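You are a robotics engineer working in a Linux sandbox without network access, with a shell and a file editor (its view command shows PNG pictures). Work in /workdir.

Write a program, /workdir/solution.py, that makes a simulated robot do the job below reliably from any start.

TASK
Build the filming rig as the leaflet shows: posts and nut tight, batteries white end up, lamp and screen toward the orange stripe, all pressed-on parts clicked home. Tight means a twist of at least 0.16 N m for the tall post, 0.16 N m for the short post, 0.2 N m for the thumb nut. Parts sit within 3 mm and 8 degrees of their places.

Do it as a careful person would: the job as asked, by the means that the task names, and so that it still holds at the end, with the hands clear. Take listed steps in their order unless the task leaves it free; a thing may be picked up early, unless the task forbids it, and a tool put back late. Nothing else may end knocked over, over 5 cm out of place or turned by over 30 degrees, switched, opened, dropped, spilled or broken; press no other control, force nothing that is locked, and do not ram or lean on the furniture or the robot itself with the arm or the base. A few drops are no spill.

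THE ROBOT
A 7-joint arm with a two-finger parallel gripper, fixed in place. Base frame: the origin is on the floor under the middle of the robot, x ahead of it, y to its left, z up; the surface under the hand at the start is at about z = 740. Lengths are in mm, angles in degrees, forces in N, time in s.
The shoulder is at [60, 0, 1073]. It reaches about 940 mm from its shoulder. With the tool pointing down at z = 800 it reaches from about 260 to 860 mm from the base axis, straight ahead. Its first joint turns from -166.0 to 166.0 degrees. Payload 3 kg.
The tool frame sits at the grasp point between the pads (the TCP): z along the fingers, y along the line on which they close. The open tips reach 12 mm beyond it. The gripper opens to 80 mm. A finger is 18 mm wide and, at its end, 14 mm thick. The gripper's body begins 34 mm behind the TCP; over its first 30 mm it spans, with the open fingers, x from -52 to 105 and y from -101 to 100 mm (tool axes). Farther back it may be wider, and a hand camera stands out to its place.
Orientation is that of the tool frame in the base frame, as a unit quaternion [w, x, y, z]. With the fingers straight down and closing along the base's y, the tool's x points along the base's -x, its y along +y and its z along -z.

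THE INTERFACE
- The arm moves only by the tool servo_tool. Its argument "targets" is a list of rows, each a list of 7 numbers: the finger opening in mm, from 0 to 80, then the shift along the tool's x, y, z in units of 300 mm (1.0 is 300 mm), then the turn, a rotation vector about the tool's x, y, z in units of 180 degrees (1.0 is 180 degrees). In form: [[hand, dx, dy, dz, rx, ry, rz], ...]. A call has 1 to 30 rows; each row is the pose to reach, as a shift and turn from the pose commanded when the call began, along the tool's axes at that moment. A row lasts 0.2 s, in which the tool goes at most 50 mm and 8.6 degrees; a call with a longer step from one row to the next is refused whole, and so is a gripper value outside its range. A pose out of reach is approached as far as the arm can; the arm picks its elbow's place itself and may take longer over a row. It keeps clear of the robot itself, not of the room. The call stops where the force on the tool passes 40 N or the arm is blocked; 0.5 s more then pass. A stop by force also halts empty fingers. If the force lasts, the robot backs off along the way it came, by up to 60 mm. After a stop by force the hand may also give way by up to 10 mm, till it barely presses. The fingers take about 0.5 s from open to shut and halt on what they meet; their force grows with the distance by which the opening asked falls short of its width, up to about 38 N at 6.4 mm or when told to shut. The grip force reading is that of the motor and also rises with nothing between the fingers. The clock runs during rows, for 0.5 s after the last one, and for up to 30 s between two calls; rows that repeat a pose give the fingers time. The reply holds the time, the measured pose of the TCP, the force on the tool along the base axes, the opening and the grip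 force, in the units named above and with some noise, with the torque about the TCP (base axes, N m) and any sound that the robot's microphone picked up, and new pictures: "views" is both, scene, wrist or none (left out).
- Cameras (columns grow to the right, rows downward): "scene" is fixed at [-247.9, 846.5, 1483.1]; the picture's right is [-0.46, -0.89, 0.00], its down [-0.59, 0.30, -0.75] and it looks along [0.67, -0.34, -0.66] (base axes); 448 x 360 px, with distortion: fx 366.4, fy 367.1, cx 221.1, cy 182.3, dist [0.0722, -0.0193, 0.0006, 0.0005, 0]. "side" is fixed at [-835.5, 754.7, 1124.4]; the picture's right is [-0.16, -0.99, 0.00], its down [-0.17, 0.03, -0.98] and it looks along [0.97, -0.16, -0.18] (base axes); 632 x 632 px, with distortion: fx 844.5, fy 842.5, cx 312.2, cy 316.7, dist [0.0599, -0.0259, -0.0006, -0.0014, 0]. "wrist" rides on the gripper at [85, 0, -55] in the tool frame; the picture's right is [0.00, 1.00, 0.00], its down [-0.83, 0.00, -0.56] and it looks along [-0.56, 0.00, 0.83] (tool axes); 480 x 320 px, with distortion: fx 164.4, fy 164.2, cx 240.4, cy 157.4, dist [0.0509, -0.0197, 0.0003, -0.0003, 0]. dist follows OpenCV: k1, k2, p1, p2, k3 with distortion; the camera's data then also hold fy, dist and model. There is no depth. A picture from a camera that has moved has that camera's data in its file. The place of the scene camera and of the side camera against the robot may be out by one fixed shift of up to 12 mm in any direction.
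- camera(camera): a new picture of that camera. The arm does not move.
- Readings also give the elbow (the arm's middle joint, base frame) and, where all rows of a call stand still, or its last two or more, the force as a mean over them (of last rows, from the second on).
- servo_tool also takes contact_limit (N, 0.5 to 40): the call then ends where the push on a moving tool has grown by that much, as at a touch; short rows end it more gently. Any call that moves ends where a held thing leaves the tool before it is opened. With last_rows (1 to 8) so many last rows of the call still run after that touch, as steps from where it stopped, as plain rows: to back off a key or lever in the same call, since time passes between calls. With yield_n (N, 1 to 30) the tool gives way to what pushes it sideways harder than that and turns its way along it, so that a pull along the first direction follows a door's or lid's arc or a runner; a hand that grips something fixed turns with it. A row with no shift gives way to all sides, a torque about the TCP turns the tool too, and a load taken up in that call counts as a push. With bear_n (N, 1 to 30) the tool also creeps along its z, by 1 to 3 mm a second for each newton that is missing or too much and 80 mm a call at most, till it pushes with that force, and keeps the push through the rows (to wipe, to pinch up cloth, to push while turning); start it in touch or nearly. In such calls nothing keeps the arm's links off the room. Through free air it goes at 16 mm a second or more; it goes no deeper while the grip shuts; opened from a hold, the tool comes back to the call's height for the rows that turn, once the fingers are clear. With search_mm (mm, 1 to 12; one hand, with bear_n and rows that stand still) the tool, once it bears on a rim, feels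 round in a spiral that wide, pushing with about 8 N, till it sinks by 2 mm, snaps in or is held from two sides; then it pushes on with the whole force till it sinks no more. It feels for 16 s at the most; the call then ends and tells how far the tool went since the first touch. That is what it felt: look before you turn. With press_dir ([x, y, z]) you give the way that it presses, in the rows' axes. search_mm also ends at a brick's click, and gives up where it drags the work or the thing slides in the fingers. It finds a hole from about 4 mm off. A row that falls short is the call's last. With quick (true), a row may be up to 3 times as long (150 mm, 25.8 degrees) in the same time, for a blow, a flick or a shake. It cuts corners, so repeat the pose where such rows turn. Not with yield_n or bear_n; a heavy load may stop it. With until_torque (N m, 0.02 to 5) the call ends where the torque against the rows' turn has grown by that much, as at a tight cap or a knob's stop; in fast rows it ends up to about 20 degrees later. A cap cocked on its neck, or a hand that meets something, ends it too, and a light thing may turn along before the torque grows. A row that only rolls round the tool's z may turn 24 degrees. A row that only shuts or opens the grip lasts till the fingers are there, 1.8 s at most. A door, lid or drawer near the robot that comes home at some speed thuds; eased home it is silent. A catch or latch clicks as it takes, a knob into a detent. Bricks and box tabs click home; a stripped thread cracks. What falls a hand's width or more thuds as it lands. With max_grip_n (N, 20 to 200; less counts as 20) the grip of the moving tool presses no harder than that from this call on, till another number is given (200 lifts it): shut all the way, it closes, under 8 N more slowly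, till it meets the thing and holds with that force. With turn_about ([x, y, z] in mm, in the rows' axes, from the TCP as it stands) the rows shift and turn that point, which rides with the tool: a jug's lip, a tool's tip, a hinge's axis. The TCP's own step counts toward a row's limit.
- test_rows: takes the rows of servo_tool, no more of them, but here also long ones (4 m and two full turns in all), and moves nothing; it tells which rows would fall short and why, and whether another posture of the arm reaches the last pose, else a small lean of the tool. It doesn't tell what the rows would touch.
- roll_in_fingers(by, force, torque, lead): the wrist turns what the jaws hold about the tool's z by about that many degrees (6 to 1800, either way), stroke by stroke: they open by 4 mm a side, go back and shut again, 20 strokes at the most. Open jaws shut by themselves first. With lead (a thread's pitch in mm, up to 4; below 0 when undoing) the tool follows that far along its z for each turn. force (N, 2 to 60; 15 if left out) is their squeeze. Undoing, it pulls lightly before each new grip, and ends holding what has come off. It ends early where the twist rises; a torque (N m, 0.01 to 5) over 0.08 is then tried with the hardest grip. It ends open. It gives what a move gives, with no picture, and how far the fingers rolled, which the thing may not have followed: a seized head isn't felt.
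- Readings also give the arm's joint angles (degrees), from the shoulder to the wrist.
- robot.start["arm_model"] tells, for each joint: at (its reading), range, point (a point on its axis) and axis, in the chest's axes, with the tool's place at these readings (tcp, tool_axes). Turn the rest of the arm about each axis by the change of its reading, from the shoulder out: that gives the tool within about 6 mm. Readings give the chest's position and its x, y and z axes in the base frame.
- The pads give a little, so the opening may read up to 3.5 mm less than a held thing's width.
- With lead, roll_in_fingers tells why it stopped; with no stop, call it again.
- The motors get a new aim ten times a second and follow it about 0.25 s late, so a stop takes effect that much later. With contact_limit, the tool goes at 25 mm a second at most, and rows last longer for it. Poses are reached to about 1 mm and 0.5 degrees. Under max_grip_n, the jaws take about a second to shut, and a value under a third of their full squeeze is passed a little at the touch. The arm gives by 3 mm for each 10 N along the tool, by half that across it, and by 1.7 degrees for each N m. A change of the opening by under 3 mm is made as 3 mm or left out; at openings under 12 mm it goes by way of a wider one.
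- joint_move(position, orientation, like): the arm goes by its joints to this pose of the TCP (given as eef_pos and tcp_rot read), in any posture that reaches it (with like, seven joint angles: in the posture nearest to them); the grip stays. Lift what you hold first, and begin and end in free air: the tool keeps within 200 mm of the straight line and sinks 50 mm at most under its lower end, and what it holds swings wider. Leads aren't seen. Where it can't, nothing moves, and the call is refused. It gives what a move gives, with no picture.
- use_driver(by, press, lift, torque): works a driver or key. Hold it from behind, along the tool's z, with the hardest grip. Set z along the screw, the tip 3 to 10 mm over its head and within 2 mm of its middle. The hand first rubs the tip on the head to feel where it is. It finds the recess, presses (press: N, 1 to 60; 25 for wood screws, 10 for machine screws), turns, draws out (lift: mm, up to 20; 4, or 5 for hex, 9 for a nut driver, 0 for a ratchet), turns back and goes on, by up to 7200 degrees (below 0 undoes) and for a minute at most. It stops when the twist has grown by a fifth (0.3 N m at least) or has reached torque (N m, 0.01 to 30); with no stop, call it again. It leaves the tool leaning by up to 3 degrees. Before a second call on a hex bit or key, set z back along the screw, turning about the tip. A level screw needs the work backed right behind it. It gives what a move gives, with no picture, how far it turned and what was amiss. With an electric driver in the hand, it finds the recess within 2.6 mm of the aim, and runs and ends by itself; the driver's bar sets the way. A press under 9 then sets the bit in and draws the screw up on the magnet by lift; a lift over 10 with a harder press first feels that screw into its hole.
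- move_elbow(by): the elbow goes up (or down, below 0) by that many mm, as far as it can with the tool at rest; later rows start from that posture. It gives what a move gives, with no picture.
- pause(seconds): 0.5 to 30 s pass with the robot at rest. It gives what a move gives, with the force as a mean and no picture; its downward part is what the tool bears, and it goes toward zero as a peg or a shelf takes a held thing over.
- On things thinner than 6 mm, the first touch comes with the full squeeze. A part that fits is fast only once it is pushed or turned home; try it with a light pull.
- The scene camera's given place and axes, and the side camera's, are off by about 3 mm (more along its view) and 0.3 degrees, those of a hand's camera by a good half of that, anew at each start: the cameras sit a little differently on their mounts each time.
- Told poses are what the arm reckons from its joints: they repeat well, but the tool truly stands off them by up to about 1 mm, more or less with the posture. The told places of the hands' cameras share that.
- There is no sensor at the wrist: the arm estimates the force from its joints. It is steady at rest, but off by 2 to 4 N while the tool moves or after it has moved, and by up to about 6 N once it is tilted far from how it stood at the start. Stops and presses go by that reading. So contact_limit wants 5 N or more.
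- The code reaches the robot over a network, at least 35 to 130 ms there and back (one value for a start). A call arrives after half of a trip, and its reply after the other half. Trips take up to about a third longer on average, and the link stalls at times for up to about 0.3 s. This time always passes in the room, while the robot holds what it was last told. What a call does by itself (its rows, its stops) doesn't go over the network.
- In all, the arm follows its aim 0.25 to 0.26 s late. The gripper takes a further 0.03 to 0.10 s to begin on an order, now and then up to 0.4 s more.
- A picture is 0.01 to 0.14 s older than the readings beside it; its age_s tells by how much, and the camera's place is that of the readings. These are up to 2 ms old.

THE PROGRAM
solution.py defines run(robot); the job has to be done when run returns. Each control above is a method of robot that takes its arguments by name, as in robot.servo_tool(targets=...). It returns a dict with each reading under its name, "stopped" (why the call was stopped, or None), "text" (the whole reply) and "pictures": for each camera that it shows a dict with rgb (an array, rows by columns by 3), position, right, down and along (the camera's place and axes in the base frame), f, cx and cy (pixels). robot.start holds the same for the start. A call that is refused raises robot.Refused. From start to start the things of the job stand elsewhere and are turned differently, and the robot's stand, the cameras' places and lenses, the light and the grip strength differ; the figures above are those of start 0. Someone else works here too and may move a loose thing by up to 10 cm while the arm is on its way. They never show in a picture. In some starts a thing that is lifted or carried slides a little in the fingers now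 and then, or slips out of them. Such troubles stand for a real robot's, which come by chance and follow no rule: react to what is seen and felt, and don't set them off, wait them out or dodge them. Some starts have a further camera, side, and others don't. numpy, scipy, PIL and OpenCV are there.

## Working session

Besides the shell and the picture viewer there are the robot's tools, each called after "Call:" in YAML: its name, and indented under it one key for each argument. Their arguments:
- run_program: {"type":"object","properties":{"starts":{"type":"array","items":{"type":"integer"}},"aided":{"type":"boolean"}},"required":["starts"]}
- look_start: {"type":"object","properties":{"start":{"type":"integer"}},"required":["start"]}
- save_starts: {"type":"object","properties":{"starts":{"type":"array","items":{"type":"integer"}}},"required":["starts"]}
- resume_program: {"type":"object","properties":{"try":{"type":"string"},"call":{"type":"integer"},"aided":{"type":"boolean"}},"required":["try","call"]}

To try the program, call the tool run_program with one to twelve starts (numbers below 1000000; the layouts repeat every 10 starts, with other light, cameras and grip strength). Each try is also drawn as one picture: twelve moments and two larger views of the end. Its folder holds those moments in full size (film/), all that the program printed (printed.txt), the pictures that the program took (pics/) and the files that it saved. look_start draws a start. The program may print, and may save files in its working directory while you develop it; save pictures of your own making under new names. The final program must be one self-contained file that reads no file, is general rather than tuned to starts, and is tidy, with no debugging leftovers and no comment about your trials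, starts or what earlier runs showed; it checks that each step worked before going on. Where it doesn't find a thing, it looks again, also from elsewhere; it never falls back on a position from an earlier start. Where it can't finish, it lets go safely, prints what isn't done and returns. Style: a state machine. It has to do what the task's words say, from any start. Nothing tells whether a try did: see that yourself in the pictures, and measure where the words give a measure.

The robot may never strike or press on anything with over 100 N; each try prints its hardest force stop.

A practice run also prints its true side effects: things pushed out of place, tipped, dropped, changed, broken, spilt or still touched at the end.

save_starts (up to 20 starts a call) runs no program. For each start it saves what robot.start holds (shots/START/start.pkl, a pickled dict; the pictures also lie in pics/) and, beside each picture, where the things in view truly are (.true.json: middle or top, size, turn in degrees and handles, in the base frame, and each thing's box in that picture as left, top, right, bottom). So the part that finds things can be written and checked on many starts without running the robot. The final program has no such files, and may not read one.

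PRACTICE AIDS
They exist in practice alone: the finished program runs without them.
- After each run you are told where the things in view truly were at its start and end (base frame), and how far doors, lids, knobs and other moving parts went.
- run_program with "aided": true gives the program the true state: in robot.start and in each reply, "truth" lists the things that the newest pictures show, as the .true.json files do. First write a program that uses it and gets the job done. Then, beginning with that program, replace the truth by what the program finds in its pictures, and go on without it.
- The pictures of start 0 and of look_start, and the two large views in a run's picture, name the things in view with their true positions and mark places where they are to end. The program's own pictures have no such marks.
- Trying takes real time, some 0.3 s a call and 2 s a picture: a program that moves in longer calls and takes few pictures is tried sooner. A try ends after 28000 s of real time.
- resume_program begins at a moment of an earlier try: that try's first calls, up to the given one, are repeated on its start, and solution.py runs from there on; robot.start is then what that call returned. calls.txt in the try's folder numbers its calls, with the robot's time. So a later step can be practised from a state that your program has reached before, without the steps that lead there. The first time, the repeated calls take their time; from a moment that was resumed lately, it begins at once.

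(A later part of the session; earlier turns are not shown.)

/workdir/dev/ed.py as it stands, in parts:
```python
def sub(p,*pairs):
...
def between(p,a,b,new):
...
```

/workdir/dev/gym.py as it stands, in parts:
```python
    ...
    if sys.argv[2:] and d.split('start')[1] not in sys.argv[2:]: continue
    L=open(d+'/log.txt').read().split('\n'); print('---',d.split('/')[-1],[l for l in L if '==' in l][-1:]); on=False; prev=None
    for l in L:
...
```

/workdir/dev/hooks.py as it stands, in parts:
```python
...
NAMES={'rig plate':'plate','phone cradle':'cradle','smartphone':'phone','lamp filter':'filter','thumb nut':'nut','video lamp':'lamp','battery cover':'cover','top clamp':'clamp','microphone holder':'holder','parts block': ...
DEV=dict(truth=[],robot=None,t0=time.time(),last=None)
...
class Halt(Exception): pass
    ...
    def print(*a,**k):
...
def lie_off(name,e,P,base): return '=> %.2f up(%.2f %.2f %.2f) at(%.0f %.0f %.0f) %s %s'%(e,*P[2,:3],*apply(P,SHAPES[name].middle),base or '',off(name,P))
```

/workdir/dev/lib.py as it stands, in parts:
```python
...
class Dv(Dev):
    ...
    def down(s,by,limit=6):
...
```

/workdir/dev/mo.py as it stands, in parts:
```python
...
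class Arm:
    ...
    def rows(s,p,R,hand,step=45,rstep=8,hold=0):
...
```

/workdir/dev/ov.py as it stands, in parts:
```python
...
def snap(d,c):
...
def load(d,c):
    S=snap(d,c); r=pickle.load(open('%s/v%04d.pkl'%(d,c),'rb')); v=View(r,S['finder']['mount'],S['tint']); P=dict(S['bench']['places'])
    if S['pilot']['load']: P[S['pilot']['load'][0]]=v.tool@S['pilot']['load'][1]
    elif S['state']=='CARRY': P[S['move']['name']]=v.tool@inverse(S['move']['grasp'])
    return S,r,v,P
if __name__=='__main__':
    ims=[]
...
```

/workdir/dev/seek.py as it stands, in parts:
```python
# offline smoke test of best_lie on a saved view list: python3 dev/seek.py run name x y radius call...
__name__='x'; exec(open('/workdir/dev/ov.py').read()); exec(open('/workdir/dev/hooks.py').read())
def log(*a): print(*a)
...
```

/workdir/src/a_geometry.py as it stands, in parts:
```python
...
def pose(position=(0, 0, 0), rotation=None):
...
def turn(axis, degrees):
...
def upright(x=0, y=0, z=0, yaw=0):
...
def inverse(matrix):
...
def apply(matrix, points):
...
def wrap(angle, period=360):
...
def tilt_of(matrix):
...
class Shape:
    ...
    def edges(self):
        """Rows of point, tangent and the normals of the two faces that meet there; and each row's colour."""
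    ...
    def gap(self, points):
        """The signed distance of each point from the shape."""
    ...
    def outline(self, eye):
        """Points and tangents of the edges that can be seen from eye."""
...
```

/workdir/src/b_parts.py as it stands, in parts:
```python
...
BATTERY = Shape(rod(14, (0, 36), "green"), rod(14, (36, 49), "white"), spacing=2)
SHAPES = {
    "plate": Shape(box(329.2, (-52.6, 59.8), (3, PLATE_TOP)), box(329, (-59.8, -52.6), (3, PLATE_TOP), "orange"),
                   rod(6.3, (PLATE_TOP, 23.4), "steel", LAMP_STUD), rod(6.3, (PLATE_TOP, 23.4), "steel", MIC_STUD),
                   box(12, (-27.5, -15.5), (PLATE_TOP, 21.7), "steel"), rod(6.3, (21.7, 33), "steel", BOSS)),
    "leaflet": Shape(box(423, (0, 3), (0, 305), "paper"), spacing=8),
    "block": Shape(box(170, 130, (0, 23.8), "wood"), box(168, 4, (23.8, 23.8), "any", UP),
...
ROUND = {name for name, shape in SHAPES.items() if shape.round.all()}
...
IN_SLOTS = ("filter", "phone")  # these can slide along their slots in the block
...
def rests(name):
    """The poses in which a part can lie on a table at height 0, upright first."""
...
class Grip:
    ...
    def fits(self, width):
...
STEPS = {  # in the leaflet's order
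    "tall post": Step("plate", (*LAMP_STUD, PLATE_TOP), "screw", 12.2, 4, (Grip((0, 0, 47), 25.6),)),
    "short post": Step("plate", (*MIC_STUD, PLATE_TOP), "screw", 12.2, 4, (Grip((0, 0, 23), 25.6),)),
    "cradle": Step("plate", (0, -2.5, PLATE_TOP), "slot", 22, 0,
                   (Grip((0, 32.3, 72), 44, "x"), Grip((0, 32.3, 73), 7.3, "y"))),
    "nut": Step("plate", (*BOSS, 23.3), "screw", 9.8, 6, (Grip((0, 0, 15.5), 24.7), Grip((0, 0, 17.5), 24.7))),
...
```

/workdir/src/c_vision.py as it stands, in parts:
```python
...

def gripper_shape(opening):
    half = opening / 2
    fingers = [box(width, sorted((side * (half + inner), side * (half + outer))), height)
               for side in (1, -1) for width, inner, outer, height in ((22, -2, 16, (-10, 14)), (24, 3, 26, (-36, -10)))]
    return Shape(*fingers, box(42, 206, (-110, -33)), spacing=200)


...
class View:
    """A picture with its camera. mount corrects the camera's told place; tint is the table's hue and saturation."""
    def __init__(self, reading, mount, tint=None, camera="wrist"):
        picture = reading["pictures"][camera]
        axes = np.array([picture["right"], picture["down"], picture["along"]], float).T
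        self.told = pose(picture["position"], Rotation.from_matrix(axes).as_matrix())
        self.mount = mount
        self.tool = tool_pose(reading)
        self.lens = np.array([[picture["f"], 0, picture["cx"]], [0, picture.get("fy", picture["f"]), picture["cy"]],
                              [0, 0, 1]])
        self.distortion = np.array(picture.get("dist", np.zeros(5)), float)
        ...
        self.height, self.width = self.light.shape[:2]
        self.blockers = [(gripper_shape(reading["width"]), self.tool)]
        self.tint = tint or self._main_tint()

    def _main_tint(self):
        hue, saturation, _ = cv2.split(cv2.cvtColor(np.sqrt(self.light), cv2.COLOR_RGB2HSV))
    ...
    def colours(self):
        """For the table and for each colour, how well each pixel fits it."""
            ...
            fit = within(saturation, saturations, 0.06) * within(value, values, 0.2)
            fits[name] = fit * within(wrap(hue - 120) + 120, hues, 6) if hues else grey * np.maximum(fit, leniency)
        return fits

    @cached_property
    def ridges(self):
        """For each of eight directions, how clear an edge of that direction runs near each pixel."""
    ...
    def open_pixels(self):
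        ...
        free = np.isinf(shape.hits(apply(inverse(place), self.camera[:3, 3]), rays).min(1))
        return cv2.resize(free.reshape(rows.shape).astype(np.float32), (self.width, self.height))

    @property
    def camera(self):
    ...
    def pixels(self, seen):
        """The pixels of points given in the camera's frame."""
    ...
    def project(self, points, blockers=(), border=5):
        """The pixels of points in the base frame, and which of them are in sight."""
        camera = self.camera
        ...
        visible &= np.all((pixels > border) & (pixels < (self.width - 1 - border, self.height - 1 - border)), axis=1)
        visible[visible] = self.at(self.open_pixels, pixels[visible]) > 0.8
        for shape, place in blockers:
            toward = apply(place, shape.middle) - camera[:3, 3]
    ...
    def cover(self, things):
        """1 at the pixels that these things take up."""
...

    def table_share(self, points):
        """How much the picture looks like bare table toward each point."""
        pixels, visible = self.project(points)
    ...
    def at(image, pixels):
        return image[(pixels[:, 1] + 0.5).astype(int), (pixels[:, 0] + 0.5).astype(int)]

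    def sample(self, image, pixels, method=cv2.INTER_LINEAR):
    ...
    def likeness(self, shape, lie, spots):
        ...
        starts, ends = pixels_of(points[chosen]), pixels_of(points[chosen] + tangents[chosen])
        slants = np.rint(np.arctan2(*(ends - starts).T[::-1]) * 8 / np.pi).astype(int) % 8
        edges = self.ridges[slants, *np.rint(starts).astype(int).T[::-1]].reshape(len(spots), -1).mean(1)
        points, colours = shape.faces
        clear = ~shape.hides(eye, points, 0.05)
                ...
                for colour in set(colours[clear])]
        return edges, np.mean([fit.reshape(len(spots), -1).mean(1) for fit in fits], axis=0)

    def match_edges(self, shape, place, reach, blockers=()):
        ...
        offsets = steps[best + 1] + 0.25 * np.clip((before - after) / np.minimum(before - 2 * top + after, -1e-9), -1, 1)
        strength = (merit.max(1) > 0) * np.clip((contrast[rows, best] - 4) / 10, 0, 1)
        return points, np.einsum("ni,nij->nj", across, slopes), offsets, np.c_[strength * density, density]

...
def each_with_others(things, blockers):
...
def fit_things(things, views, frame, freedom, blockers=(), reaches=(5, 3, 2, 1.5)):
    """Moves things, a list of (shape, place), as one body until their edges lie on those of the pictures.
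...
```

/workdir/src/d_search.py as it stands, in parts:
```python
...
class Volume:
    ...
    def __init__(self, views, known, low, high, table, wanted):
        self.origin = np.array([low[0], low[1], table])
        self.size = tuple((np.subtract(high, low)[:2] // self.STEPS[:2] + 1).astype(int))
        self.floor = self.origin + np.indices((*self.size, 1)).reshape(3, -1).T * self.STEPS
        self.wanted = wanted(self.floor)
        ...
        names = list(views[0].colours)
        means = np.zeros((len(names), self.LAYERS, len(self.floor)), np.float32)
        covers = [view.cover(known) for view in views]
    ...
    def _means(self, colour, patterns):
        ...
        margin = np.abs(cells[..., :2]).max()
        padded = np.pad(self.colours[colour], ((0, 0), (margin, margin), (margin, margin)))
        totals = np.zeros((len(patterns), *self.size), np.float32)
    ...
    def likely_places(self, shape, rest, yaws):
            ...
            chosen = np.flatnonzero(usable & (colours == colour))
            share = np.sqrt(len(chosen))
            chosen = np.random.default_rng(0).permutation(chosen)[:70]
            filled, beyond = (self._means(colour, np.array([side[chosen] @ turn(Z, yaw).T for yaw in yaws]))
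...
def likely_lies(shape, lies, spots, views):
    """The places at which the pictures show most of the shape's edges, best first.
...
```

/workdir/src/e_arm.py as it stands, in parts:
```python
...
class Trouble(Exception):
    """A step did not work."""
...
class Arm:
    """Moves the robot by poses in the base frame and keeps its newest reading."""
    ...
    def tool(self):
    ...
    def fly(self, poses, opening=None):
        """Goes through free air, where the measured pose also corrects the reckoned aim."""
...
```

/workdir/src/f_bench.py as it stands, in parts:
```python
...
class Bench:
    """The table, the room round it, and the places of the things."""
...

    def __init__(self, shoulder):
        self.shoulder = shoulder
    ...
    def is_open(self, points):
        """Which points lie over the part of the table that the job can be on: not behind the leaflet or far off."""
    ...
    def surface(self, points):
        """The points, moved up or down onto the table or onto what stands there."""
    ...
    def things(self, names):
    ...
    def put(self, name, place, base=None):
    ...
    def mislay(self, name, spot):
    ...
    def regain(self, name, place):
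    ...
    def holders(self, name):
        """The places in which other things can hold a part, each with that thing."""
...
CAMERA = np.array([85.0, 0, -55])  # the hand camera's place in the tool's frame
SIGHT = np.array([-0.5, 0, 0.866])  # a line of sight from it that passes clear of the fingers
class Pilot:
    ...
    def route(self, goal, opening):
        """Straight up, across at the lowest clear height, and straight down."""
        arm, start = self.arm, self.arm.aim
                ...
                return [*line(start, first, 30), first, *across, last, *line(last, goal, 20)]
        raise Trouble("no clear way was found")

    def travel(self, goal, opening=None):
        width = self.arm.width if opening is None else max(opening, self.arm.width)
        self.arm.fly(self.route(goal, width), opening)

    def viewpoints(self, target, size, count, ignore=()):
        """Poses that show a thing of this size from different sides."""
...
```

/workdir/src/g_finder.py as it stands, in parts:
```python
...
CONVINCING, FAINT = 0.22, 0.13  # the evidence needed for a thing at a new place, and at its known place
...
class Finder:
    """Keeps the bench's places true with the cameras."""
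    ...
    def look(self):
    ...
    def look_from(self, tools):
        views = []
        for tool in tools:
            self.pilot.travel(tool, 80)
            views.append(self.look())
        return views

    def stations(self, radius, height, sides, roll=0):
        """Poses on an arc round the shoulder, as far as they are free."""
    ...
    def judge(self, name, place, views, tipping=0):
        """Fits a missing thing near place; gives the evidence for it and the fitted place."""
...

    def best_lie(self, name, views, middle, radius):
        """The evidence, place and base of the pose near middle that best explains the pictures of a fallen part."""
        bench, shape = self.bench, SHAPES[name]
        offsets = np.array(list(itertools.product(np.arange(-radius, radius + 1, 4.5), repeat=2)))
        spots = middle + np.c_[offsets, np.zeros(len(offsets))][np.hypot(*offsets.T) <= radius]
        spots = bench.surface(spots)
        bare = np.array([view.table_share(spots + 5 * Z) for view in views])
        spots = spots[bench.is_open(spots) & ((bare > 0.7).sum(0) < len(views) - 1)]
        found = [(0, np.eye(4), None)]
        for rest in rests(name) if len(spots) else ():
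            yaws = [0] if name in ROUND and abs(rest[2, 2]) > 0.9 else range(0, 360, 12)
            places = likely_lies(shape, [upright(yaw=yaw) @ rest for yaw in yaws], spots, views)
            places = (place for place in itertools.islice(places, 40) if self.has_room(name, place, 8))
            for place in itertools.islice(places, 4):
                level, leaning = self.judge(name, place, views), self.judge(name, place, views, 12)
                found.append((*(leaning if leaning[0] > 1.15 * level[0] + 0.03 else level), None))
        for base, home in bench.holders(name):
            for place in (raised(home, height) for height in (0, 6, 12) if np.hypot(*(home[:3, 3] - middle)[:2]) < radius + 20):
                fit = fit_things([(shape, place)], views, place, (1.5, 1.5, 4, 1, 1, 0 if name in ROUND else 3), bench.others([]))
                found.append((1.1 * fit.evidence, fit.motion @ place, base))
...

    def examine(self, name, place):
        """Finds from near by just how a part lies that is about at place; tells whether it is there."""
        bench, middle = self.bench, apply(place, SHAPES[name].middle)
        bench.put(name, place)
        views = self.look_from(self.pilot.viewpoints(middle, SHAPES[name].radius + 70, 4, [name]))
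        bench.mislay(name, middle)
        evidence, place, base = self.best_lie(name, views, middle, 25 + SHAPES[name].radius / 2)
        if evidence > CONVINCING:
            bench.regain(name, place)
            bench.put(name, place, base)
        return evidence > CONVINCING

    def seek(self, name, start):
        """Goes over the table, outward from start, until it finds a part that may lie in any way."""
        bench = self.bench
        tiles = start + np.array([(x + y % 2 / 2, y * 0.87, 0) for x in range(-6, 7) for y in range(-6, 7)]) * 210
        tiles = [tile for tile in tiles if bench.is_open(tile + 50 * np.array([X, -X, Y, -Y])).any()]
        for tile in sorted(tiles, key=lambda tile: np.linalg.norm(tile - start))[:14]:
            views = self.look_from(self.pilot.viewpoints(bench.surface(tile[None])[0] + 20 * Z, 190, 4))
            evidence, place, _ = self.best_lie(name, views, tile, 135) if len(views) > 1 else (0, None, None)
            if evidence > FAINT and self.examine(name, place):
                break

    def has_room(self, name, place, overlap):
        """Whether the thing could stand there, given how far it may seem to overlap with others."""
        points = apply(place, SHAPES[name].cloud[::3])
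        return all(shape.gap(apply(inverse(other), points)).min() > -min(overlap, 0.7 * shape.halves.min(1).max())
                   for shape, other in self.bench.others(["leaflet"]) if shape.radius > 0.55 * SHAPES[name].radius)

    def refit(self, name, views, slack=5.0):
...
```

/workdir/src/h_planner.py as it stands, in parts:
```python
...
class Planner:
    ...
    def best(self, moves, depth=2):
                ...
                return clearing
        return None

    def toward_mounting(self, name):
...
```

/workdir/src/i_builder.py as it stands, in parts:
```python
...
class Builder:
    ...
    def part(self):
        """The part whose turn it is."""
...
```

View /workdir/pics/a.png

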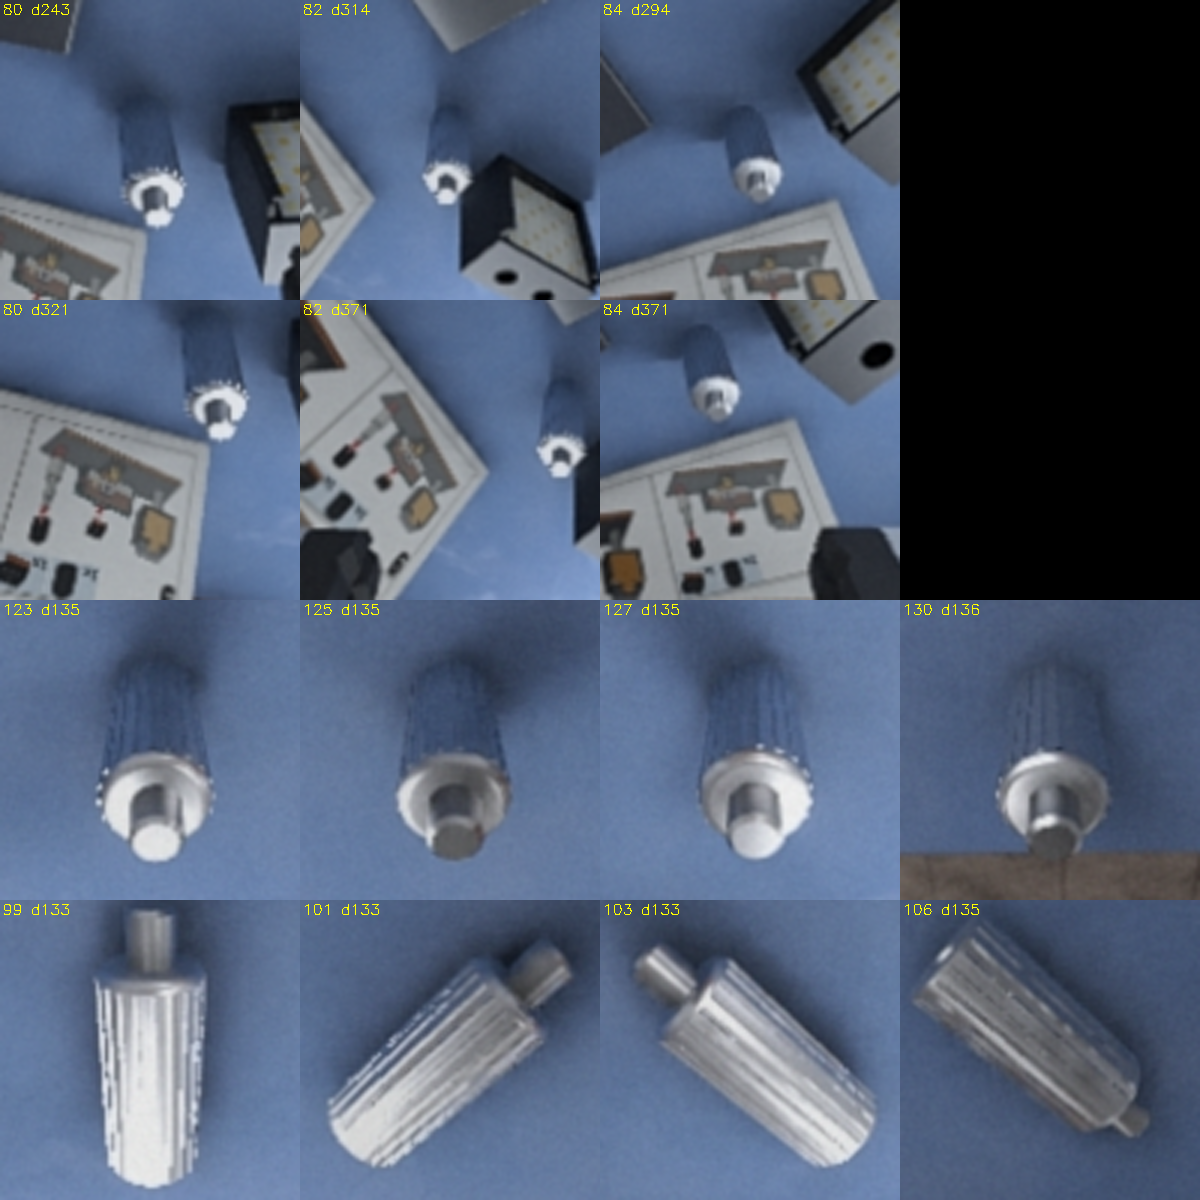

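```bash
cd /workdir; export OMP_NUM_THREADS=1 OPENBLAS_NUM_THREADS=1; cat dev/ed.py; cat > dev/lies.py <<'E'
# re-runs every recorded best_lie offline: python3 dev/lies.py [-v] run-prefixes... [name=part] ; prints evidence, right/wrong
__name__0=__name__; __name__='x'; exec(open('/workdir/dev/ov.py').read()); exec(open('/workdir/dev/hooks.py').read())
import re,multiprocessing as mp
OUT=[]
def log(*a): OUT.append(' '.join(map(str,a)))
def cases(d):
    L=open(d+'/log.txt').read().split('\n'); vs=sorted(int(f[-8:-4]) for f in glob.glob(d+'/v*.pkl')); prev=0; seen=set()
    for l in L:
        m=re.match(r'#(\d+) (\w+) ?(.*)',l)
        if not m: continue
        c=int(m[1])
        if m[2]=='lie' and c not in seen:
            seen.add(c); n=re.match(r'([a-z ]+?) \d',m[3])[1]; cs=[v for v in vs if prev<v<=c][-4:]
            if len(cs)>1: yield d,n,cs
        if m[2] in('lie','MOVE','held','refit','PRINT','DROP'): prev=c
def work(case):
    d,n,cs=case; S=snap(d,cs[0]); b=Bench(S['bench']['shoulder']); vars(b).update(S['bench'])
    arm=Arm.__new__(Arm); arm.shoulder=b.shoulder; F=Finder.__new__(Finder); vars(F).update(S['finder'],arm=arm,bench=b,pilot=None); F.refuted=[]
    rs=[pickle.load(open('%s/v%04d.pkl'%(d,c),'rb')) for c in cs]; V=[View(r,F.mount,F.tint) for r in rs]; DEV['truth']=[t for r in rs for t in r['truth']]
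    A=0; y=0
    for v in V: e=apply(v.tool,CAMERA); u=v.tool[:3,:3]@SIGHT; M=np.eye(3)-np.outer(u,u); A=A+M; y=y+M@e
    mid=np.linalg.solve(A,y); far=min(np.linalg.norm(mid-v.camera[:3,3]) for v in V)>max(215,1.25*(SHAPES[n].radius+70)+10); radius=135 if far else 25+SHAPES[n].radius/2
    b.mislay(n,mid); OUT.clear(); t=time.time(); e,P,base=F.best_lie(n,V,mid,radius); t=time.time()-t
    key='battery' if 'battery' in n else n; T=[x for x in DEV['truth'] if NAMES.get(x['name'],x['name'])==key]
    T=[x for x in T if key!='battery' or all(np.linalg.norm(apply(p,BATTERY.middle)-x['centre'])>5 for k,p in b.places.items() if 'battery' in k)]
    m=apply(P,SHAPES[n].middle); T=min(T,key=lambda x:np.linalg.norm(m-x['centre']),default=None)
    there=T is not None and np.hypot(*(mid-T['centre'])[:2])<radius+5
    err=np.linalg.norm(m-T['centre']) if T else 999; good=err<6 and abs(tilt_of(P)-T['tilt'])<15
    return d[5:].replace('start',''),cs[-1],n,far,there,good,err,e,t,'%d/%.0f'%(T['tilt'] if T else -1,tilt_of(P)),list(OUT)
if __name__0=='__main__':
    a=sys.argv[1:]; names=[x[5:] for x in a if x.startswith('name=')]; calls=[int(x[2:]) for x in a if x.startswith('c=')]
    C=[c for p in a if p[0]=='0' for d in sorted(glob.glob('runs/'+p+'*')) if os.path.exists(d+'/log.txt') for c in cases(d) if (not names or c[1] in names) and (not calls or c[2][-1] in calls)]
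    R=mp.get_context('fork').Pool(2).map(work,C,1)
    for far in (True,False):
        G=[r for r in R if r[3]==far]; print('SEEK' if far else 'EXAMINE','time %.1f'%np.mean([r[8] for r in G] or [0]))
        print(' true :',' '.join('%s%02d'%(r[2][:3],100*r[7]) for r in sorted(G,key=lambda r:r[7]) if r[5]))
        print(' false:',' '.join('%s%02d%s'%(r[2][:3],100*r[7],'(%s#%d)'%r[:2]*(r[7]>.2)) for r in sorted(G,key=lambda r:-r[7]) if not r[4] and not r[5] and r[7]>.1))
        print(' wrong:',' '.join('%s%02d(%s#%d e%.0f t%s)'%(r[2][:3],100*r[7],r[0],r[1],r[6],r[9]) for r in G if r[4] and not r[5]))
    if '-v' in a:
        for r in R: print(r[0],r[1],*r[10])
E
time python3 dev/lies.py 036 037 038
```

```text
def sub(p,*pairs):
    p='/workdir/src/'+p; s=open(p).read()
    for a,b in zip(pairs[::2],pairs[1::2]):
        assert a in s,(p,a); s=s.replace(a,b)
    open(p,'w').write(s)
def between(p,a,b,new):
    p='/workdir/src/'+p; s=open(p).read(); i=s.index(a); j=s.index(b,i) if b else len(s); open(p,'w').write(s[:i]+new+s[j:])Traceback (most recent call last):
  File "/workdir/dev/lies.py", line 33, in <module>
    R=mp.get_context('fork').Pool(2).map(work,C,1)
    return self._map_async(func, iterable, mapstar, chunksize).get()
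           ~~~~~~~~~~~~~~~~~~~~~~~~~~~~~~~~~~~~~~~~~~~~~~~~~~~~~~~^^
    raise self._value
    put(task)
    ~~~^^^^^^
    self._send_bytes(_ForkingPickler.dumps(obj))
                     ~~~~~~~~~~~~~~~~~~~~~^^^^^
    cls(buf, protocol).dump(obj)
    ~~~~~~~~~~~~~~~~~~~~~~~^^^^^
_pickle.PicklingError: Can't pickle <function work at 0x7f3067ca8ea0>: import of module 'x' failed

real	0m0.568s
user	0m0.492s
sys	0m0.072s
```

```bash
cd /workdir; export OMP_NUM_THREADS=1 OPENBLAS_NUM_THREADS=1; sed -i 's/^import re,multiprocessing as mp/__name__=__name__0; import re,multiprocessing as mp/' dev/lies.py; time python3 dev/lies.py 036 037 038 2>&1 | tail -12
```

```text
SEEK time 5.0
 true : lef36 fil38 fil40 tal43 sho43 nut49 rig52 sho55 tal64 hol74 cov76 fil77
Traceback (most recent call last):
  File "/workdir/dev/lies.py", line 37, in <module>
    print(' false:',' '.join('%s%02d%s'%(r[2][:3],100*r[7],'(%s#%d)'%r[:2]*(r[7]>.2)) for r in sorted(G,key=lambda r:-r[7]) if not r[4] and not r[5] and r[7]>.1))
                    ~~~~~~~~^^^^^^^^^^^^^^^^^^^^^^^^^^^^^^^^^^^^^^^^^^^^^^^^^^^^^^^^^^^^^^^^^^^^^^^^^^^^^^^^^^^^^^^^^^^^^^^^^^^^^^^^^^^^^^^^^^^^^^^^^^^^^^^^^^^^^
  File "/workdir/dev/lies.py", line 37, in <genexpr>
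    print(' false:',' '.join('%s%02d%s'%(r[2][:3],100*r[7],'(%s#%d)'%r[:2]*(r[7]>.2)) for r in sorted(G,key=lambda r:-r[7]) if not r[4] and not r[5] and r[7]>.1))
                                                           ~~~~~~~~~~~~~~~^^~~~~~~~~
TypeError: can't multiply sequence by non-int of type 'numpy.bool'
real	2m41.856s
user	5m8.206s
sys	0m1.690s
```

```bash
cd /workdir; export OMP_NUM_THREADS=1 OPENBLAS_NUM_THREADS=1; cp -r src /tmp/src_ctx5; sed -i "s/'(%s#%d)'%r\[:2\]\*(r\[7\]>.2)/'(%s#%d)'%r[:2]*bool(r[7]>.2)/" dev/lies.py; python3 - <<'E'
exec(open('/workdir/dev/ed.py').read())
sub('c_vision.py',
"""        self.tint = tint or self._main_tint()
""","""        self.tint = tint or self._main_tint()
        self.novelty = np.ones((self.height, self.width), np.float16)  # how much an edge at each pixel tells
""",
"""else grey * np.maximum(fit, leniency)
        return fits
""","""else grey * np.maximum(fit, leniency)
        return {name: fit.astype(np.float16) for name, fit in fits.items()}
""",
"""        return image[(pixels[:, 1] + 0.5).astype(int), (pixels[:, 0] + 0.5).astype(int)]
""","""        return image[(pixels[:, 1] + 0.5).astype(int), (pixels[:, 0] + 0.5).astype(int)].astype(np.float32)
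""",
"""    def table_share(self, points):
""","""    def discount(self, things):
        \"\"\"From now on, edges that these known things account for are no evidence of anything else.\"\"\"
        known = 0.6 * self.cover([thing for thing in things if thing[0] is SHAPES["leaflet"]]).astype(np.float32)
        for shape, place, others in each_with_others(things, ()):
            points, tangents, clear = shape.outline(apply(inverse(place), self.camera[:3, 3]))
            clear &= self.project(apply(place, points), others, -20)[1]
            ends = [self.pixels(apply(inverse(self.camera) @ place, (points + side * tangents)[clear])) for side in (-4, 4)]
            cv2.polylines(known, np.rint(np.stack(ends, 1)).astype(np.int32), False, 0.9, 3)
        self.novelty = 1 - known

    def table_share(self, points):
""",
"""        visible[visible] = self.at(self.open_pixels, pixels[visible]) > 0.8
""","""        visible[visible] = self.at(self.open_pixels, pixels[visible]) > 0.8
""",
"""others, -20)[1]""","""others, 1)[1]""",
"""        edges = self.ridges[slants, *np.rint(starts).astype(int).T[::-1]].reshape(len(spots), -1).mean(1)
""","""        edges = self.ridges[slants, *np.rint(starts).astype(int).T[::-1]] * self.at(self.novelty, starts)
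""",
"""        return edges, np.mean([fit""","""        return edges.reshape(len(spots), -1).mean(1), np.mean([fit""",
"""np.clip((contrast[rows, best] - 4) / 10, 0, 1)
""","""np.clip((contrast[rows, best] - 4) / 10, 0, 1) * self.at(self.novelty, pixels)
""",
"""        return cv2.resize(free.reshape(rows.shape).astype(np.float32), (self.width, self.height))
""","""        return cv2.resize(free.reshape(rows.shape).astype(np.float32), (self.width, self.height)).astype(np.float16)
""")
sub('d_search.py',
"""len(self.floor)), np.float32)""","""len(self.floor)), np.float16)""",
"""np.pad(self.colours[colour], ((0, 0)""","""np.pad(np.float32(self.colours[colour]), ((0, 0)""",
"""            share = np.sqrt(len(chosen))
""","""            share = len(chosen) ** 0.5
""",
"""        self.origin = np.array([low[0], low[1], table])
        self.size = tuple((np.subtract(high, low)[:2] // self.STEPS[:2] + 1).astype(int))
""","""        self.origin = np.array([low[0], low[1], table])
        self.size = tuple((np.subtract(high, low)[:2] // self.STEPS[:2] + 1).astype(int))
""")
between('g_finder.py','    def best_lie(','        for base, home in bench.holders','''    def best_lie(self, name, views, middle, radius):
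        """The evidence, place and base of the pose near middle that best explains the pictures of a fallen part."""
        bench, shape = self.bench, SHAPES[name]
        for view in views:
            view.discount(bench.others([]))
        offsets = np.array(list(itertools.product(np.arange(-radius, radius + 1, 4.5), repeat=2)))
        spots = bench.surface(middle + np.c_[offsets, np.zeros(len(offsets))][np.hypot(*offsets.T) <= radius])
        spots = spots[bench.is_open(spots)]
        found = [(0, np.eye(4), None)]
        for rest in rests(name):
            top = apply(rest, shape.middles[0])[2] + np.abs(rest[2, :3]) @ shape.halves[0]
            taken = sum(view.table_share(spots + top * Z) > 0.7 for view in views) < len(views) - 1
            yaws = [0] if name in ROUND and abs(rest[2, 2]) > 0.9 else range(0, 360, 12)
            places = likely_lies(shape, [upright(yaw=yaw) @ rest for yaw in yaws], spots[taken], views) if taken.any() else ()
            places = (place for place in itertools.islice(places, 40) if self.has_room(name, place, 8))
            for place in itertools.islice(places, 4):
                level, leaning = self.judge(name, place, views), self.judge(name, place, views, 12)
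                found.append((*(leaning if leaning[0] > 1.15 * level[0] + 0.03 else level), None))
''')
E
time python3 dev/lies.py 036 037 038 2>&1 | tail -12
```

```text
SEEK time 4.8
 true : lef17 fil26 rig32 fil35 tal42 sho43 nut49 tal51 tal53 tal54 sho55 fil58 tal60 tal62 cov70 hol74
 false: cla37(038_52#999) tal24(038_54#156) tal22(038_50#180) tal21(038_54#194) tal19 cla16 tal16 tal15 tal14 tal13 tal12 tal12 tal11 tal10 tal10
 wrong: 
EXAMINE time 3.3
 true : lef25 rig27 fil29 sho35 tal37 sho39 tal40 sho42 cov45 rig45 nut47 sho50 fil50 cov51 tal55 rig68 hol74
 false: tal28(038_50#184) cla19 tal18 tal17 tal16 cla15 cla15 cla14 tal14 cla14 tal13 tal13 tal12
 wrong: tal31(038_50#106 e19 t90/90) sho45(038_52#158 e16 t0/178) sho46(038_52#212 e16 t0/178) fil17(038_59#471 e17 t6/2)
real	2m32.408s
user	4m56.624s
sys	0m1.439s
```

```bash
cd /workdir; export OMP_NUM_THREADS=1 OPENBLAS_NUM_THREADS=1; python3 dev/near.py 038_start52 342 638 765 993 999; cp pics/a.png /tmp/a1.png;  python3 dev/near.py 038_start52 512 163 764 150 158; cp pics/a.png /tmp/a2.png; python3 dev/near.py 038_start50 -143 602 752 176 184; cp pics/a.png /tmp/a3.png; python3 dev/near.py 038_start52 578 476 775 626 633; python3 - <<'E'
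import cv2,numpy as np
cv2.imwrite('/workdir/pics/a.png',np.vstack([cv2.imread(f)[:300] for f in ('/tmp/a1.png','/tmp/a2.png','/tmp/a3.png','/workdir/pics/a.png')]))
E
python3 dev/lies.py -v 038_start52 c=158 c=999 c=212 c=580 | tail -4;  python3 dev/lies.py -v 038_start50 c=106 | tail -1; python3 dev/lies.py -v 038_start59 c=471 | tail -1
```

```text
038_52 158 lie short post 245 0.40 0.03 0.05 0.03 0.13 0.10 0.07 0.09 0.46 0.03 0.03 => 0.46 up(-0.04 0.01 -1.00) at(512 163 748)  ERR(0.8 -0.5 -16.3 t0/178)
038_52 212 lie short post 245 0.41 0.04 0.02 0.04 0.10 0.08 0.10 0.05 0.46 0.03 0.03 0.02 => 0.46 up(-0.04 0.02 -1.00) at(479 235 748)  ERR(0.5 -0.3 -16.4 t0/178)
038_52 580 lie left battery 216 0.04 0.01 0.02 0.01 0.01 0.01 0.02 0.02 0.01 0.01 0.01 0.00 0.25 0.25 0.13 => 0.25 up(0.01 0.00 1.00) at(592 414 770) block ERR(0.8 0.3 0.4)
038_52 999 lie clamp 2821 0.37 0.31 0.10 0.26 0.28 0.10 0.07 0.09 0.20 0.06 0.13 0.09 0.10 0.15 0.14 0.06 0.09 0.20 0.13 0.07 0.13 0.20 0.08 0.09 => 0.37 up(0.00 0.00 1.00) at(333 481 751)  ERR(1.5 6.2 -0.2 y0.2)
038_50 106 lie tall post 319 0.04 0.03 0.02 0.01 0.21 0.11 0.25 0.19 0.23 0.12 0.13 0.12 => 0.25 up(-0.00 1.00 0.00) at(63 578 755)  ERR(-1.7 21.2 1.6 t90/90)
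038_59 471 lie filter 451 0.18 0.15 0.08 0.07 0.00 0.02 0.03 0.02 0.00 0.02 0.02 0.02 0.15 0.17 0.14 => 0.18 up(0.00 0.03 1.00) at(696 379 807)  ERR(0.4 0.1 16.6 y2.3 t6/2)
```

View /workdir/pics/a.png

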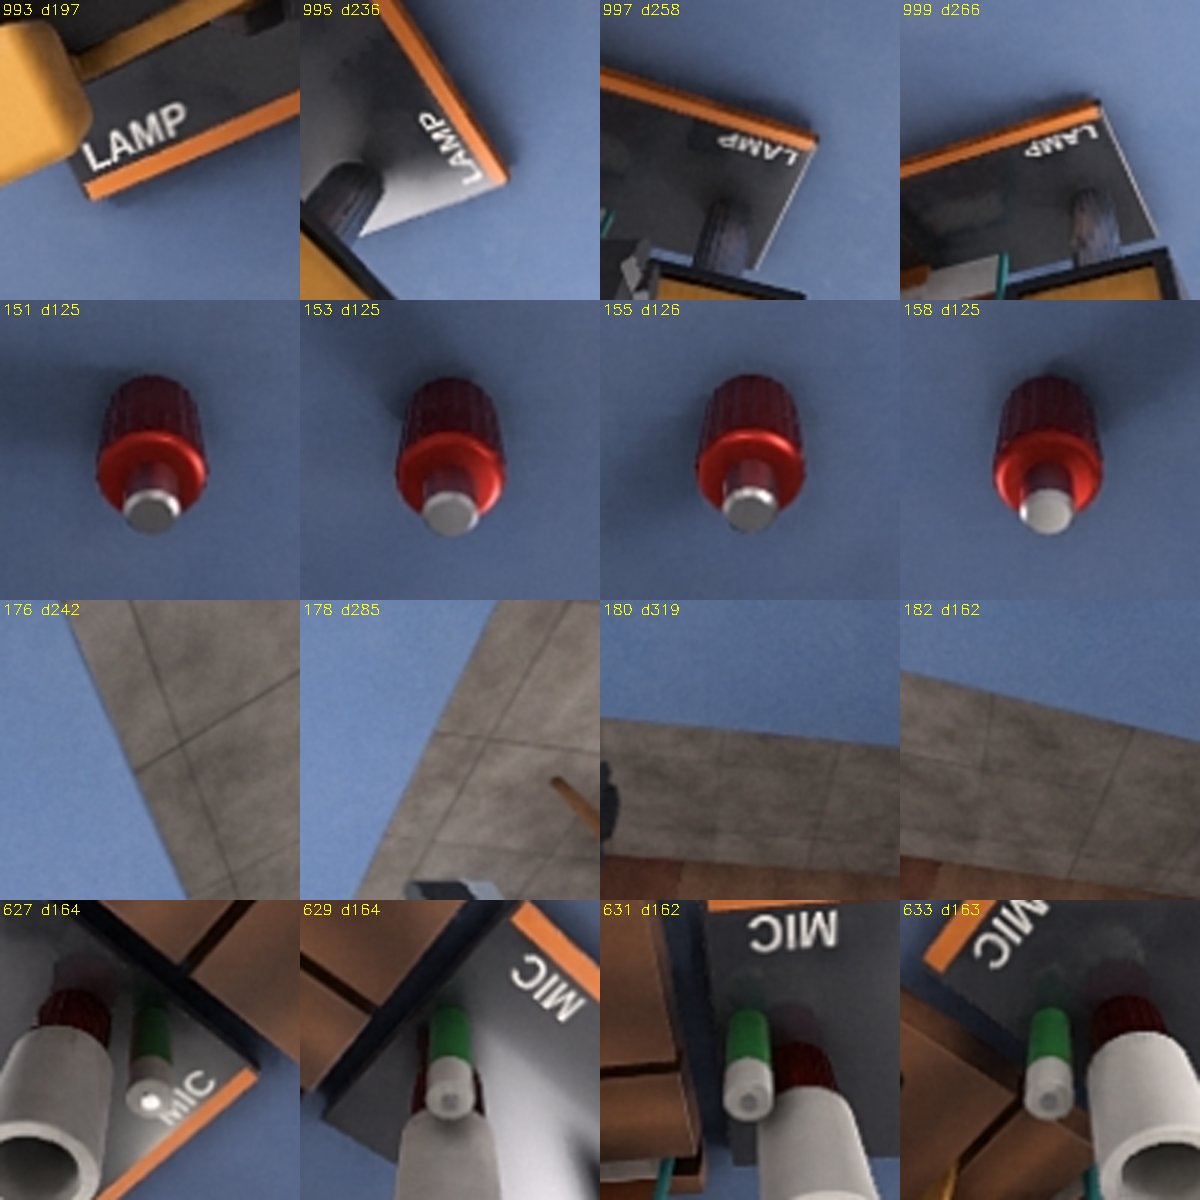

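```bash
cd /workdir; export OMP_NUM_THREADS=1 OPENBLAS_NUM_THREADS=1; python3 - <<'E'
exec(open('/workdir/dev/ed.py').read())
sub('c_vision.py',
"""        self.novelty = np.ones((self.height, self.width), np.float16)  # how much an edge at each pixel tells
""","""        self.known = self.known_edges = None
""",
""" * self.at(self.novelty, starts)
""",""" * self.novelty(starts, ends - starts)
""",
""" * self.at(self.novelty, pixels)
""",""" * self.novelty(pixels, along)
""",
"""        slants = np.rint(np.arctan2(*(ends - starts).T[::-1]) * 8 / np.pi).astype(int) % 8
        edges = self.ridges[slants, *np.rint(starts).astype(int).T[::-1]]""",
"""        edges = self.ridges[slants(ends - starts), *np.rint(starts).astype(int).T[::-1]]""",
"""def gripper_shape(opening):
""","""def slants(runs):
    \"\"\"Which of eight directions each run in a picture is nearest to.\"\"\"
    return np.rint(np.arctan2(runs[:, 1], runs[:, 0]) * 8 / np.pi).astype(int) % 8


def gripper_shape(opening):
""")
between('c_vision.py','    def discount(','    def table_share(','''    def discount(self, things):
        """From now on, what these known things account for is no evidence of anything else."""
        self.known = self.cover(things)
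        self.known_edges = np.array([60 * self.cover(thing for thing in things if thing[0] is SHAPES["leaflet"])] * 8)
        for shape, place, others in each_with_others(things, ()):
            points, tangents, clear = shape.outline(apply(inverse(place), self.camera[:3, 3]))
            clear &= self.project(apply(place, points), others)[1]
            ends = [self.pixels(apply(inverse(self.camera) @ place, (points + side * tangents)[clear])) for side in (-4, 4)]
            for slant, image in enumerate(self.known_edges):
                alike = np.abs(wrap(slants(ends[1] - ends[0]) - slant, 8)) <= 1
                cv2.polylines(image, np.rint(np.stack(ends, 1)[alike]).astype(np.int32), False, 90, 2)

    def novelty(self, pixels, runs):
        """How much edges at these pixels and along these runs tell of things that are not known."""
        if self.known is None:
            return 1.0
        return 1 - self.known_edges[slants(runs), *np.rint(pixels).astype(int).T[::-1]] / 100

    def isolation(self, shape, place):
        """The share of the pixels just round a thing that show the table or known things."""
        inner, outer = (cv2.dilate(self.cover([(shape, place)]), np.ones((size, size))) for size in (5, 13))
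        ring = (outer > inner) & (self.open_pixels > 0.8)
        return float(np.maximum(self.colours["table"], self.known)[ring].mean(dtype=float)) if ring.any() else 1.0

''')
between('g_finder.py','        found = [(0, np.eye(4), None)]','    def examine(','''        found = [(0, np.eye(4), None)]
        for rest in rests(name):
            top = apply(rest, shape.middles[0])[2] + np.abs(rest[2, :3]) @ shape.halves[0]
            taken = sum(view.table_share(spots + top * Z) > 0.7 for view in views) < len(views) - 1
            yaws = [0] if name in ROUND and abs(rest[2, 2]) > 0.9 else range(0, 360, 12)
            places = likely_lies(shape, [upright(yaw=yaw) @ rest for yaw in yaws], spots[taken], views) if taken.any() else ()
            places = (place for place in itertools.islice(places, 40) if self.has_room(name, place, 8))
            for place in itertools.islice(places, 4):
                level, leaning = self.judge(name, place, views), self.judge(name, place, views, 12)
                found.append((*(leaning if leaning[0] > 1.15 * level[0] + 0.03 else level), None))
        for base, home in bench.holders(name):
            slides, tilts = (range(-30, 31, 10), (-5, 0, 5)) if name in IN_SLOTS and base == "block" else ((0,), (0,))
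            freedom = (5, 1.5, 3, 3, 2, 1) if name in IN_SLOTS else (1.5, 1.5, 4, 2, 2, 0 if name in ROUND else 3)
            for slide, tilt, height in itertools.product(slides, tilts, (0,) if len(slides) > 1 else (0, 6, 12)):
                place = home @ pose((slide, 0, height), turn(X, tilt))
                if np.hypot(*(place[:3, 3] - middle)[:2]) < radius + 20:
                    fit = fit_things([(shape, place)], views, place, freedom, bench.others([]))
                    found.append((1.1 * fit.evidence, fit.motion @ place, base))
        found = [(evidence * np.mean([view.isolation(shape, place) for view in views]) ** 2, place, base)
                 for evidence, place, base in found]
        log("lie", name, len(spots), " ".join("%.2f" % e for e, _, _ in found[1:]), lie_off(name, *max(found, key=lambda option: option[0])))  #dev
        return max(found, key=lambda option: option[0])

''')
sub('g_finder.py','''        return all(shape.gap(apply(inverse(other), points)).min() > -min(overlap, 0.7 * shape.halves.min(1).max())
                   for shape, other in self.bench.others(["leaflet"]) if shape.radius > 0.55 * SHAPES[name].radius)
''','''        return points[:, 2].min() > self.bench.table - overlap and all(
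            shape.gap(apply(inverse(other), points)).min() > -min(overlap, 0.7 * shape.halves.min(1).max())
            for shape, other in self.bench.others(["leaflet"]) if shape.radius > 0.55 * SHAPES[name].radius)
''')
E
sed -i 's/good=err<6 /good=err<7 /' dev/lies.py; time python3 dev/lies.py 036 037 038 2>&1 | tail -12
```

```text
SEEK time 4.0
 true : lef29 cla29 rig35 tal40 sho42 tal42 tal47 tal48 nut49 tal50 sho50 cov60 tal61 fil64 fil66 fil68 hol71
 false: tal20(038_54#226) tal16 tal15 cla15 tal14 tal14 tal13 tal12 tal12
 wrong: 
EXAMINE time 2.7
 true : tal22 tal29 sho29 cov33 sho34 rig34 sho34 cov34 lef35 tal35 sho37 sho38 sho38 nut44 rig45 fil54 rig60 hol68 fil68 fil72
 false: cla17 cla17 tal16 cla15 cla15 tal14 tal13 tal13 cla12 tal12 tal11 tal11 tal10 cla10
 wrong: tal23(038_50#106 e19 t90/90)
real	2m7.037s
user	4m7.285s
sys	0m0.806s
```

```bash
cd /workdir; export OMP_NUM_THREADS=1 OPENBLAS_NUM_THREADS=1; python3 - <<'E'
exec(open('/workdir/dev/ed.py').read())
sub('g_finder.py',"for view in views]) ** 2, place, base)","for view in views]), place, base)",
'''        for tool in tools:
            self.pilot.travel(tool, 80)
            views.append(self.look())
        return views
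''','''        for tool in tools:
            if self.pilot.route(tool, 80):
                self.pilot.travel(tool, 80)
                views.append(self.look())
        return views
''')
between('g_finder.py','    def examine(','    def has_room(','''    def examine(self, name, place):
        """Finds from near by just how a part lies that is about at place; tells whether it is there."""
        bench, shape = self.bench, SHAPES[name]
        for _ in range(3):
            middle = apply(place, shape.middle)
            bench.put(name, place)
            views = self.look_from(self.pilot.viewpoints(middle, shape.radius + 70, 4, [name]))
            bench.mislay(name, middle)
            evidence, place, base = self.best_lie(name, views, middle, 25 + shape.radius / 2)
            if evidence < FAINT or np.linalg.norm(apply(place, shape.middle) - middle) < 20:
                break
        if evidence > CONVINCING:
            bench.regain(name, place)
            bench.put(name, place, base)
        return evidence > CONVINCING

    def seek(self, name, start):
        """Goes over the table, outward from start, until it finds a part that may lie in any way."""
        bench = self.bench
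        tiles = start + np.array([(x + y % 2 / 2, y * 0.87, 0) for x in range(-6, 7) for y in range(-6, 7)]) * 210
        tiles = [tile for tile in tiles if bench.is_open(tile + 50 * np.array([X, -X, Y, -Y])).any()]
        for tile in sorted(tiles, key=lambda tile: np.linalg.norm(tile - start))[:14]:
            views = self.look_from(self.pilot.viewpoints(bench.surface(tile[None])[0] + 20 * Z, 190, 4))
            evidence, place, _ = self.best_lie(name, views, tile, 135)
            if evidence > FAINT and self.examine(name, place):
                return
        bench.mislay(name, start + np.r_[np.random.default_rng().uniform(-60, 60, 2), 0])

''')
sub('g_finder.py','''        bench, shape = self.bench, SHAPES[name]
        for view in views:
            view.discount(''','''        bench, shape = self.bench, SHAPES[name]
        if len(views) < 2:
            return 0, np.eye(4), None
        for view in views:
            view.discount(''')
sub('f_bench.py','''        """Straight up, across at the lowest clear height, and straight down."""''','''        """Straight up, across at the lowest clear height, and straight down; None if no height is clear."""''',
'''        raise Trouble("no clear way was found")
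''','''        return None
''','''        width = self.arm.width if opening is None else max(opening, self.arm.width)
        self.arm.fly(self.route(goal, width), opening)
''','''        route = self.route(goal, max(opening or 0, self.arm.width))
        if not route:
            raise Trouble("no clear way was found")
        self.arm.fly(route, opening)
''')
E
python3 dev/lies.py 036 037 038 2>&1 | tail -12; cat dev/turn.py; ls runs/034_start43/*CARRY* runs/03[348]*/*FINISH*
```

```text
SEEK time 3.9
 true : lef30 cla33 rig40 tal41 sho43 nut49 tal49 tal50 tal52 tal52 sho52 tal62 cov65 fil66 fil67 fil69 hol73
 false: tal21(038_54#226) tal18 cla15 tal15 tal14 tal14 tal14 tal12 tal12 tal10
 wrong: 
EXAMINE time 2.7
 true : tal32 sho34 sho35 tal35 lef35 sho36 rig37 tal37 sho38 cov39 sho40 cov41 sho43 nut45 rig45 fil56 rig64 fil69 hol71 fil72
 false: cla20(038_52#1005) cla17 cla17 tal16 cla16 cla14 tal14 cla14 tal13 tal13 tal12 tal12 tal12 tal11 tal10
 wrong: tal27(038_50#106 e19 t90/90)
# dry run of the righting planner: python3 dev/turn.py seed names...
__name__='x'; exec(open('/workdir/dev/plan.py').read())
rng=np.random.default_rng(int(sys.argv[1])); arm,b0=setup(20+int(sys.argv[1])%10)
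for n in sys.argv[2:] or STEPS:
    for k,rest in enumerate(rests(n)):
      res=[]
      for rep in range(3 if k else 0):
        b=copy.copy(b0); b.places=dict(b0.places); b.bases=dict(b0.bases); pl=Planner(arm,b); pi=Pilot(arm,b)
        o=b.places[n][:3,3].copy()
        for m in STEPS:
            if m==n: break
            b.put(m,b.seat(m),STEPS[m].base)
        b.forget(n)
        while True:
            P=upright(*(o+rng.normal(0,60,3))[:2],b.table,rng.uniform(0,360))@rest
            if arm.radius(P[:3,3])<800 and b.is_open(P[None,:3,3])[0] and min(b.gaps(SHAPES[n],[P]).values())>3: break
        b.put(n,P); out=[]; t=time.time()
        while not b.stands(n) and len(out)<5:
            m=pl.toward_mounting(n)
            if not m: out.append('FAIL r%.0f'%arm.radius(b.places[n][:3,3])); break
            P=b.places[m.name]; L=lambda T:np.degrees(np.arccos(-T[2,2]))*(1 if T[2,0]<0 else -1)
            out.append('%s%.0f>%.0f'%('' if m.name==n else m.kind.name[0]+':'+m.name[:5]+' ',L(P@m.grasp),L(m.goal@m.grasp))+('t' if m.costs['tilt']>.1 else ''))
            if m.kind is Kind.DRAG: b.move(m.name,m.goal@inverse(P)); continue
            G=m.goal
            if m.kind is Kind.TURN:
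                r=max([r for l,r in landings(n)],key=lambda r:r[2,2]*G[2,2]+(0 if n in ROUND else r[2,:2]@G[2,:2])-(abs(r[2,2]-G[2,2]) if n in ROUND else 0))
                R=Rotation.align_vectors([Z],[G[:3,:3]@r[2,:3]])[0].as_matrix()@G[:3,:3] if n not in ROUND else (np.eye(3) if r[2,2]>.9 else turn(Z,angle_of(G[:3,2])+90)@turn(X,90))
                G=shifted(SHAPES[n].laid(R),(*G[:2,3],b.table))
            b.put(m.name,G,STEPS[n].base if m.kind is Kind.MOUNT else None)
        res.append(' '.join(out)+' %.0fs'%(time.time()-t))
      if k: print(n,rest[2,:3].round().astype(int),' | '.join(res),flush=True)
runs/033_start31/s0618_FINISH.pkl
runs/034_start43/s0050_CARRY.pkl
runs/034_start43/s0096_CARRY.pkl
runs/034_start43/s0139_CARRY.pkl
runs/034_start43/s0158_CARRY.pkl
runs/034_start43/s0279_CARRY.pkl
runs/034_start43/s0306_CARRY.pkl
runs/034_start43/s0346_CARRY.pkl
runs/034_start43/s0368_CARRY.pkl
runs/034_start43/s0389_CARRY.pkl
runs/034_start43/s0412_CARRY.pkl
runs/034_start43/s0436_CARRY.pkl
runs/034_start43/s0464_CARRY.pkl
runs/034_start43/s0483_CARRY.pkl
runs/034_start43/s0508_CARRY.pkl
runs/034_start43/s0553_FINISH.pkl
runs/034_start44/s0045_FINISH.pkl
runs/034_start45/s0707_FINISH.pkl
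runs/034_start46/s0636_FINISH.pkl
runs/034_start49/s0470_FINISH.pkl
runs/038_start50/s0184_FINISH.pkl
runs/038_start52/s1130_FINISH.pkl
runs/038_start54/s0262_FINISH.pkl
runs/038_start55/s0088_FINISH.pkl
runs/038_start57/s0393_FINISH.pkl
runs/038_start58/s0074_FINISH.pkl
runs/038_start59/s0707_FINISH.pkl
```

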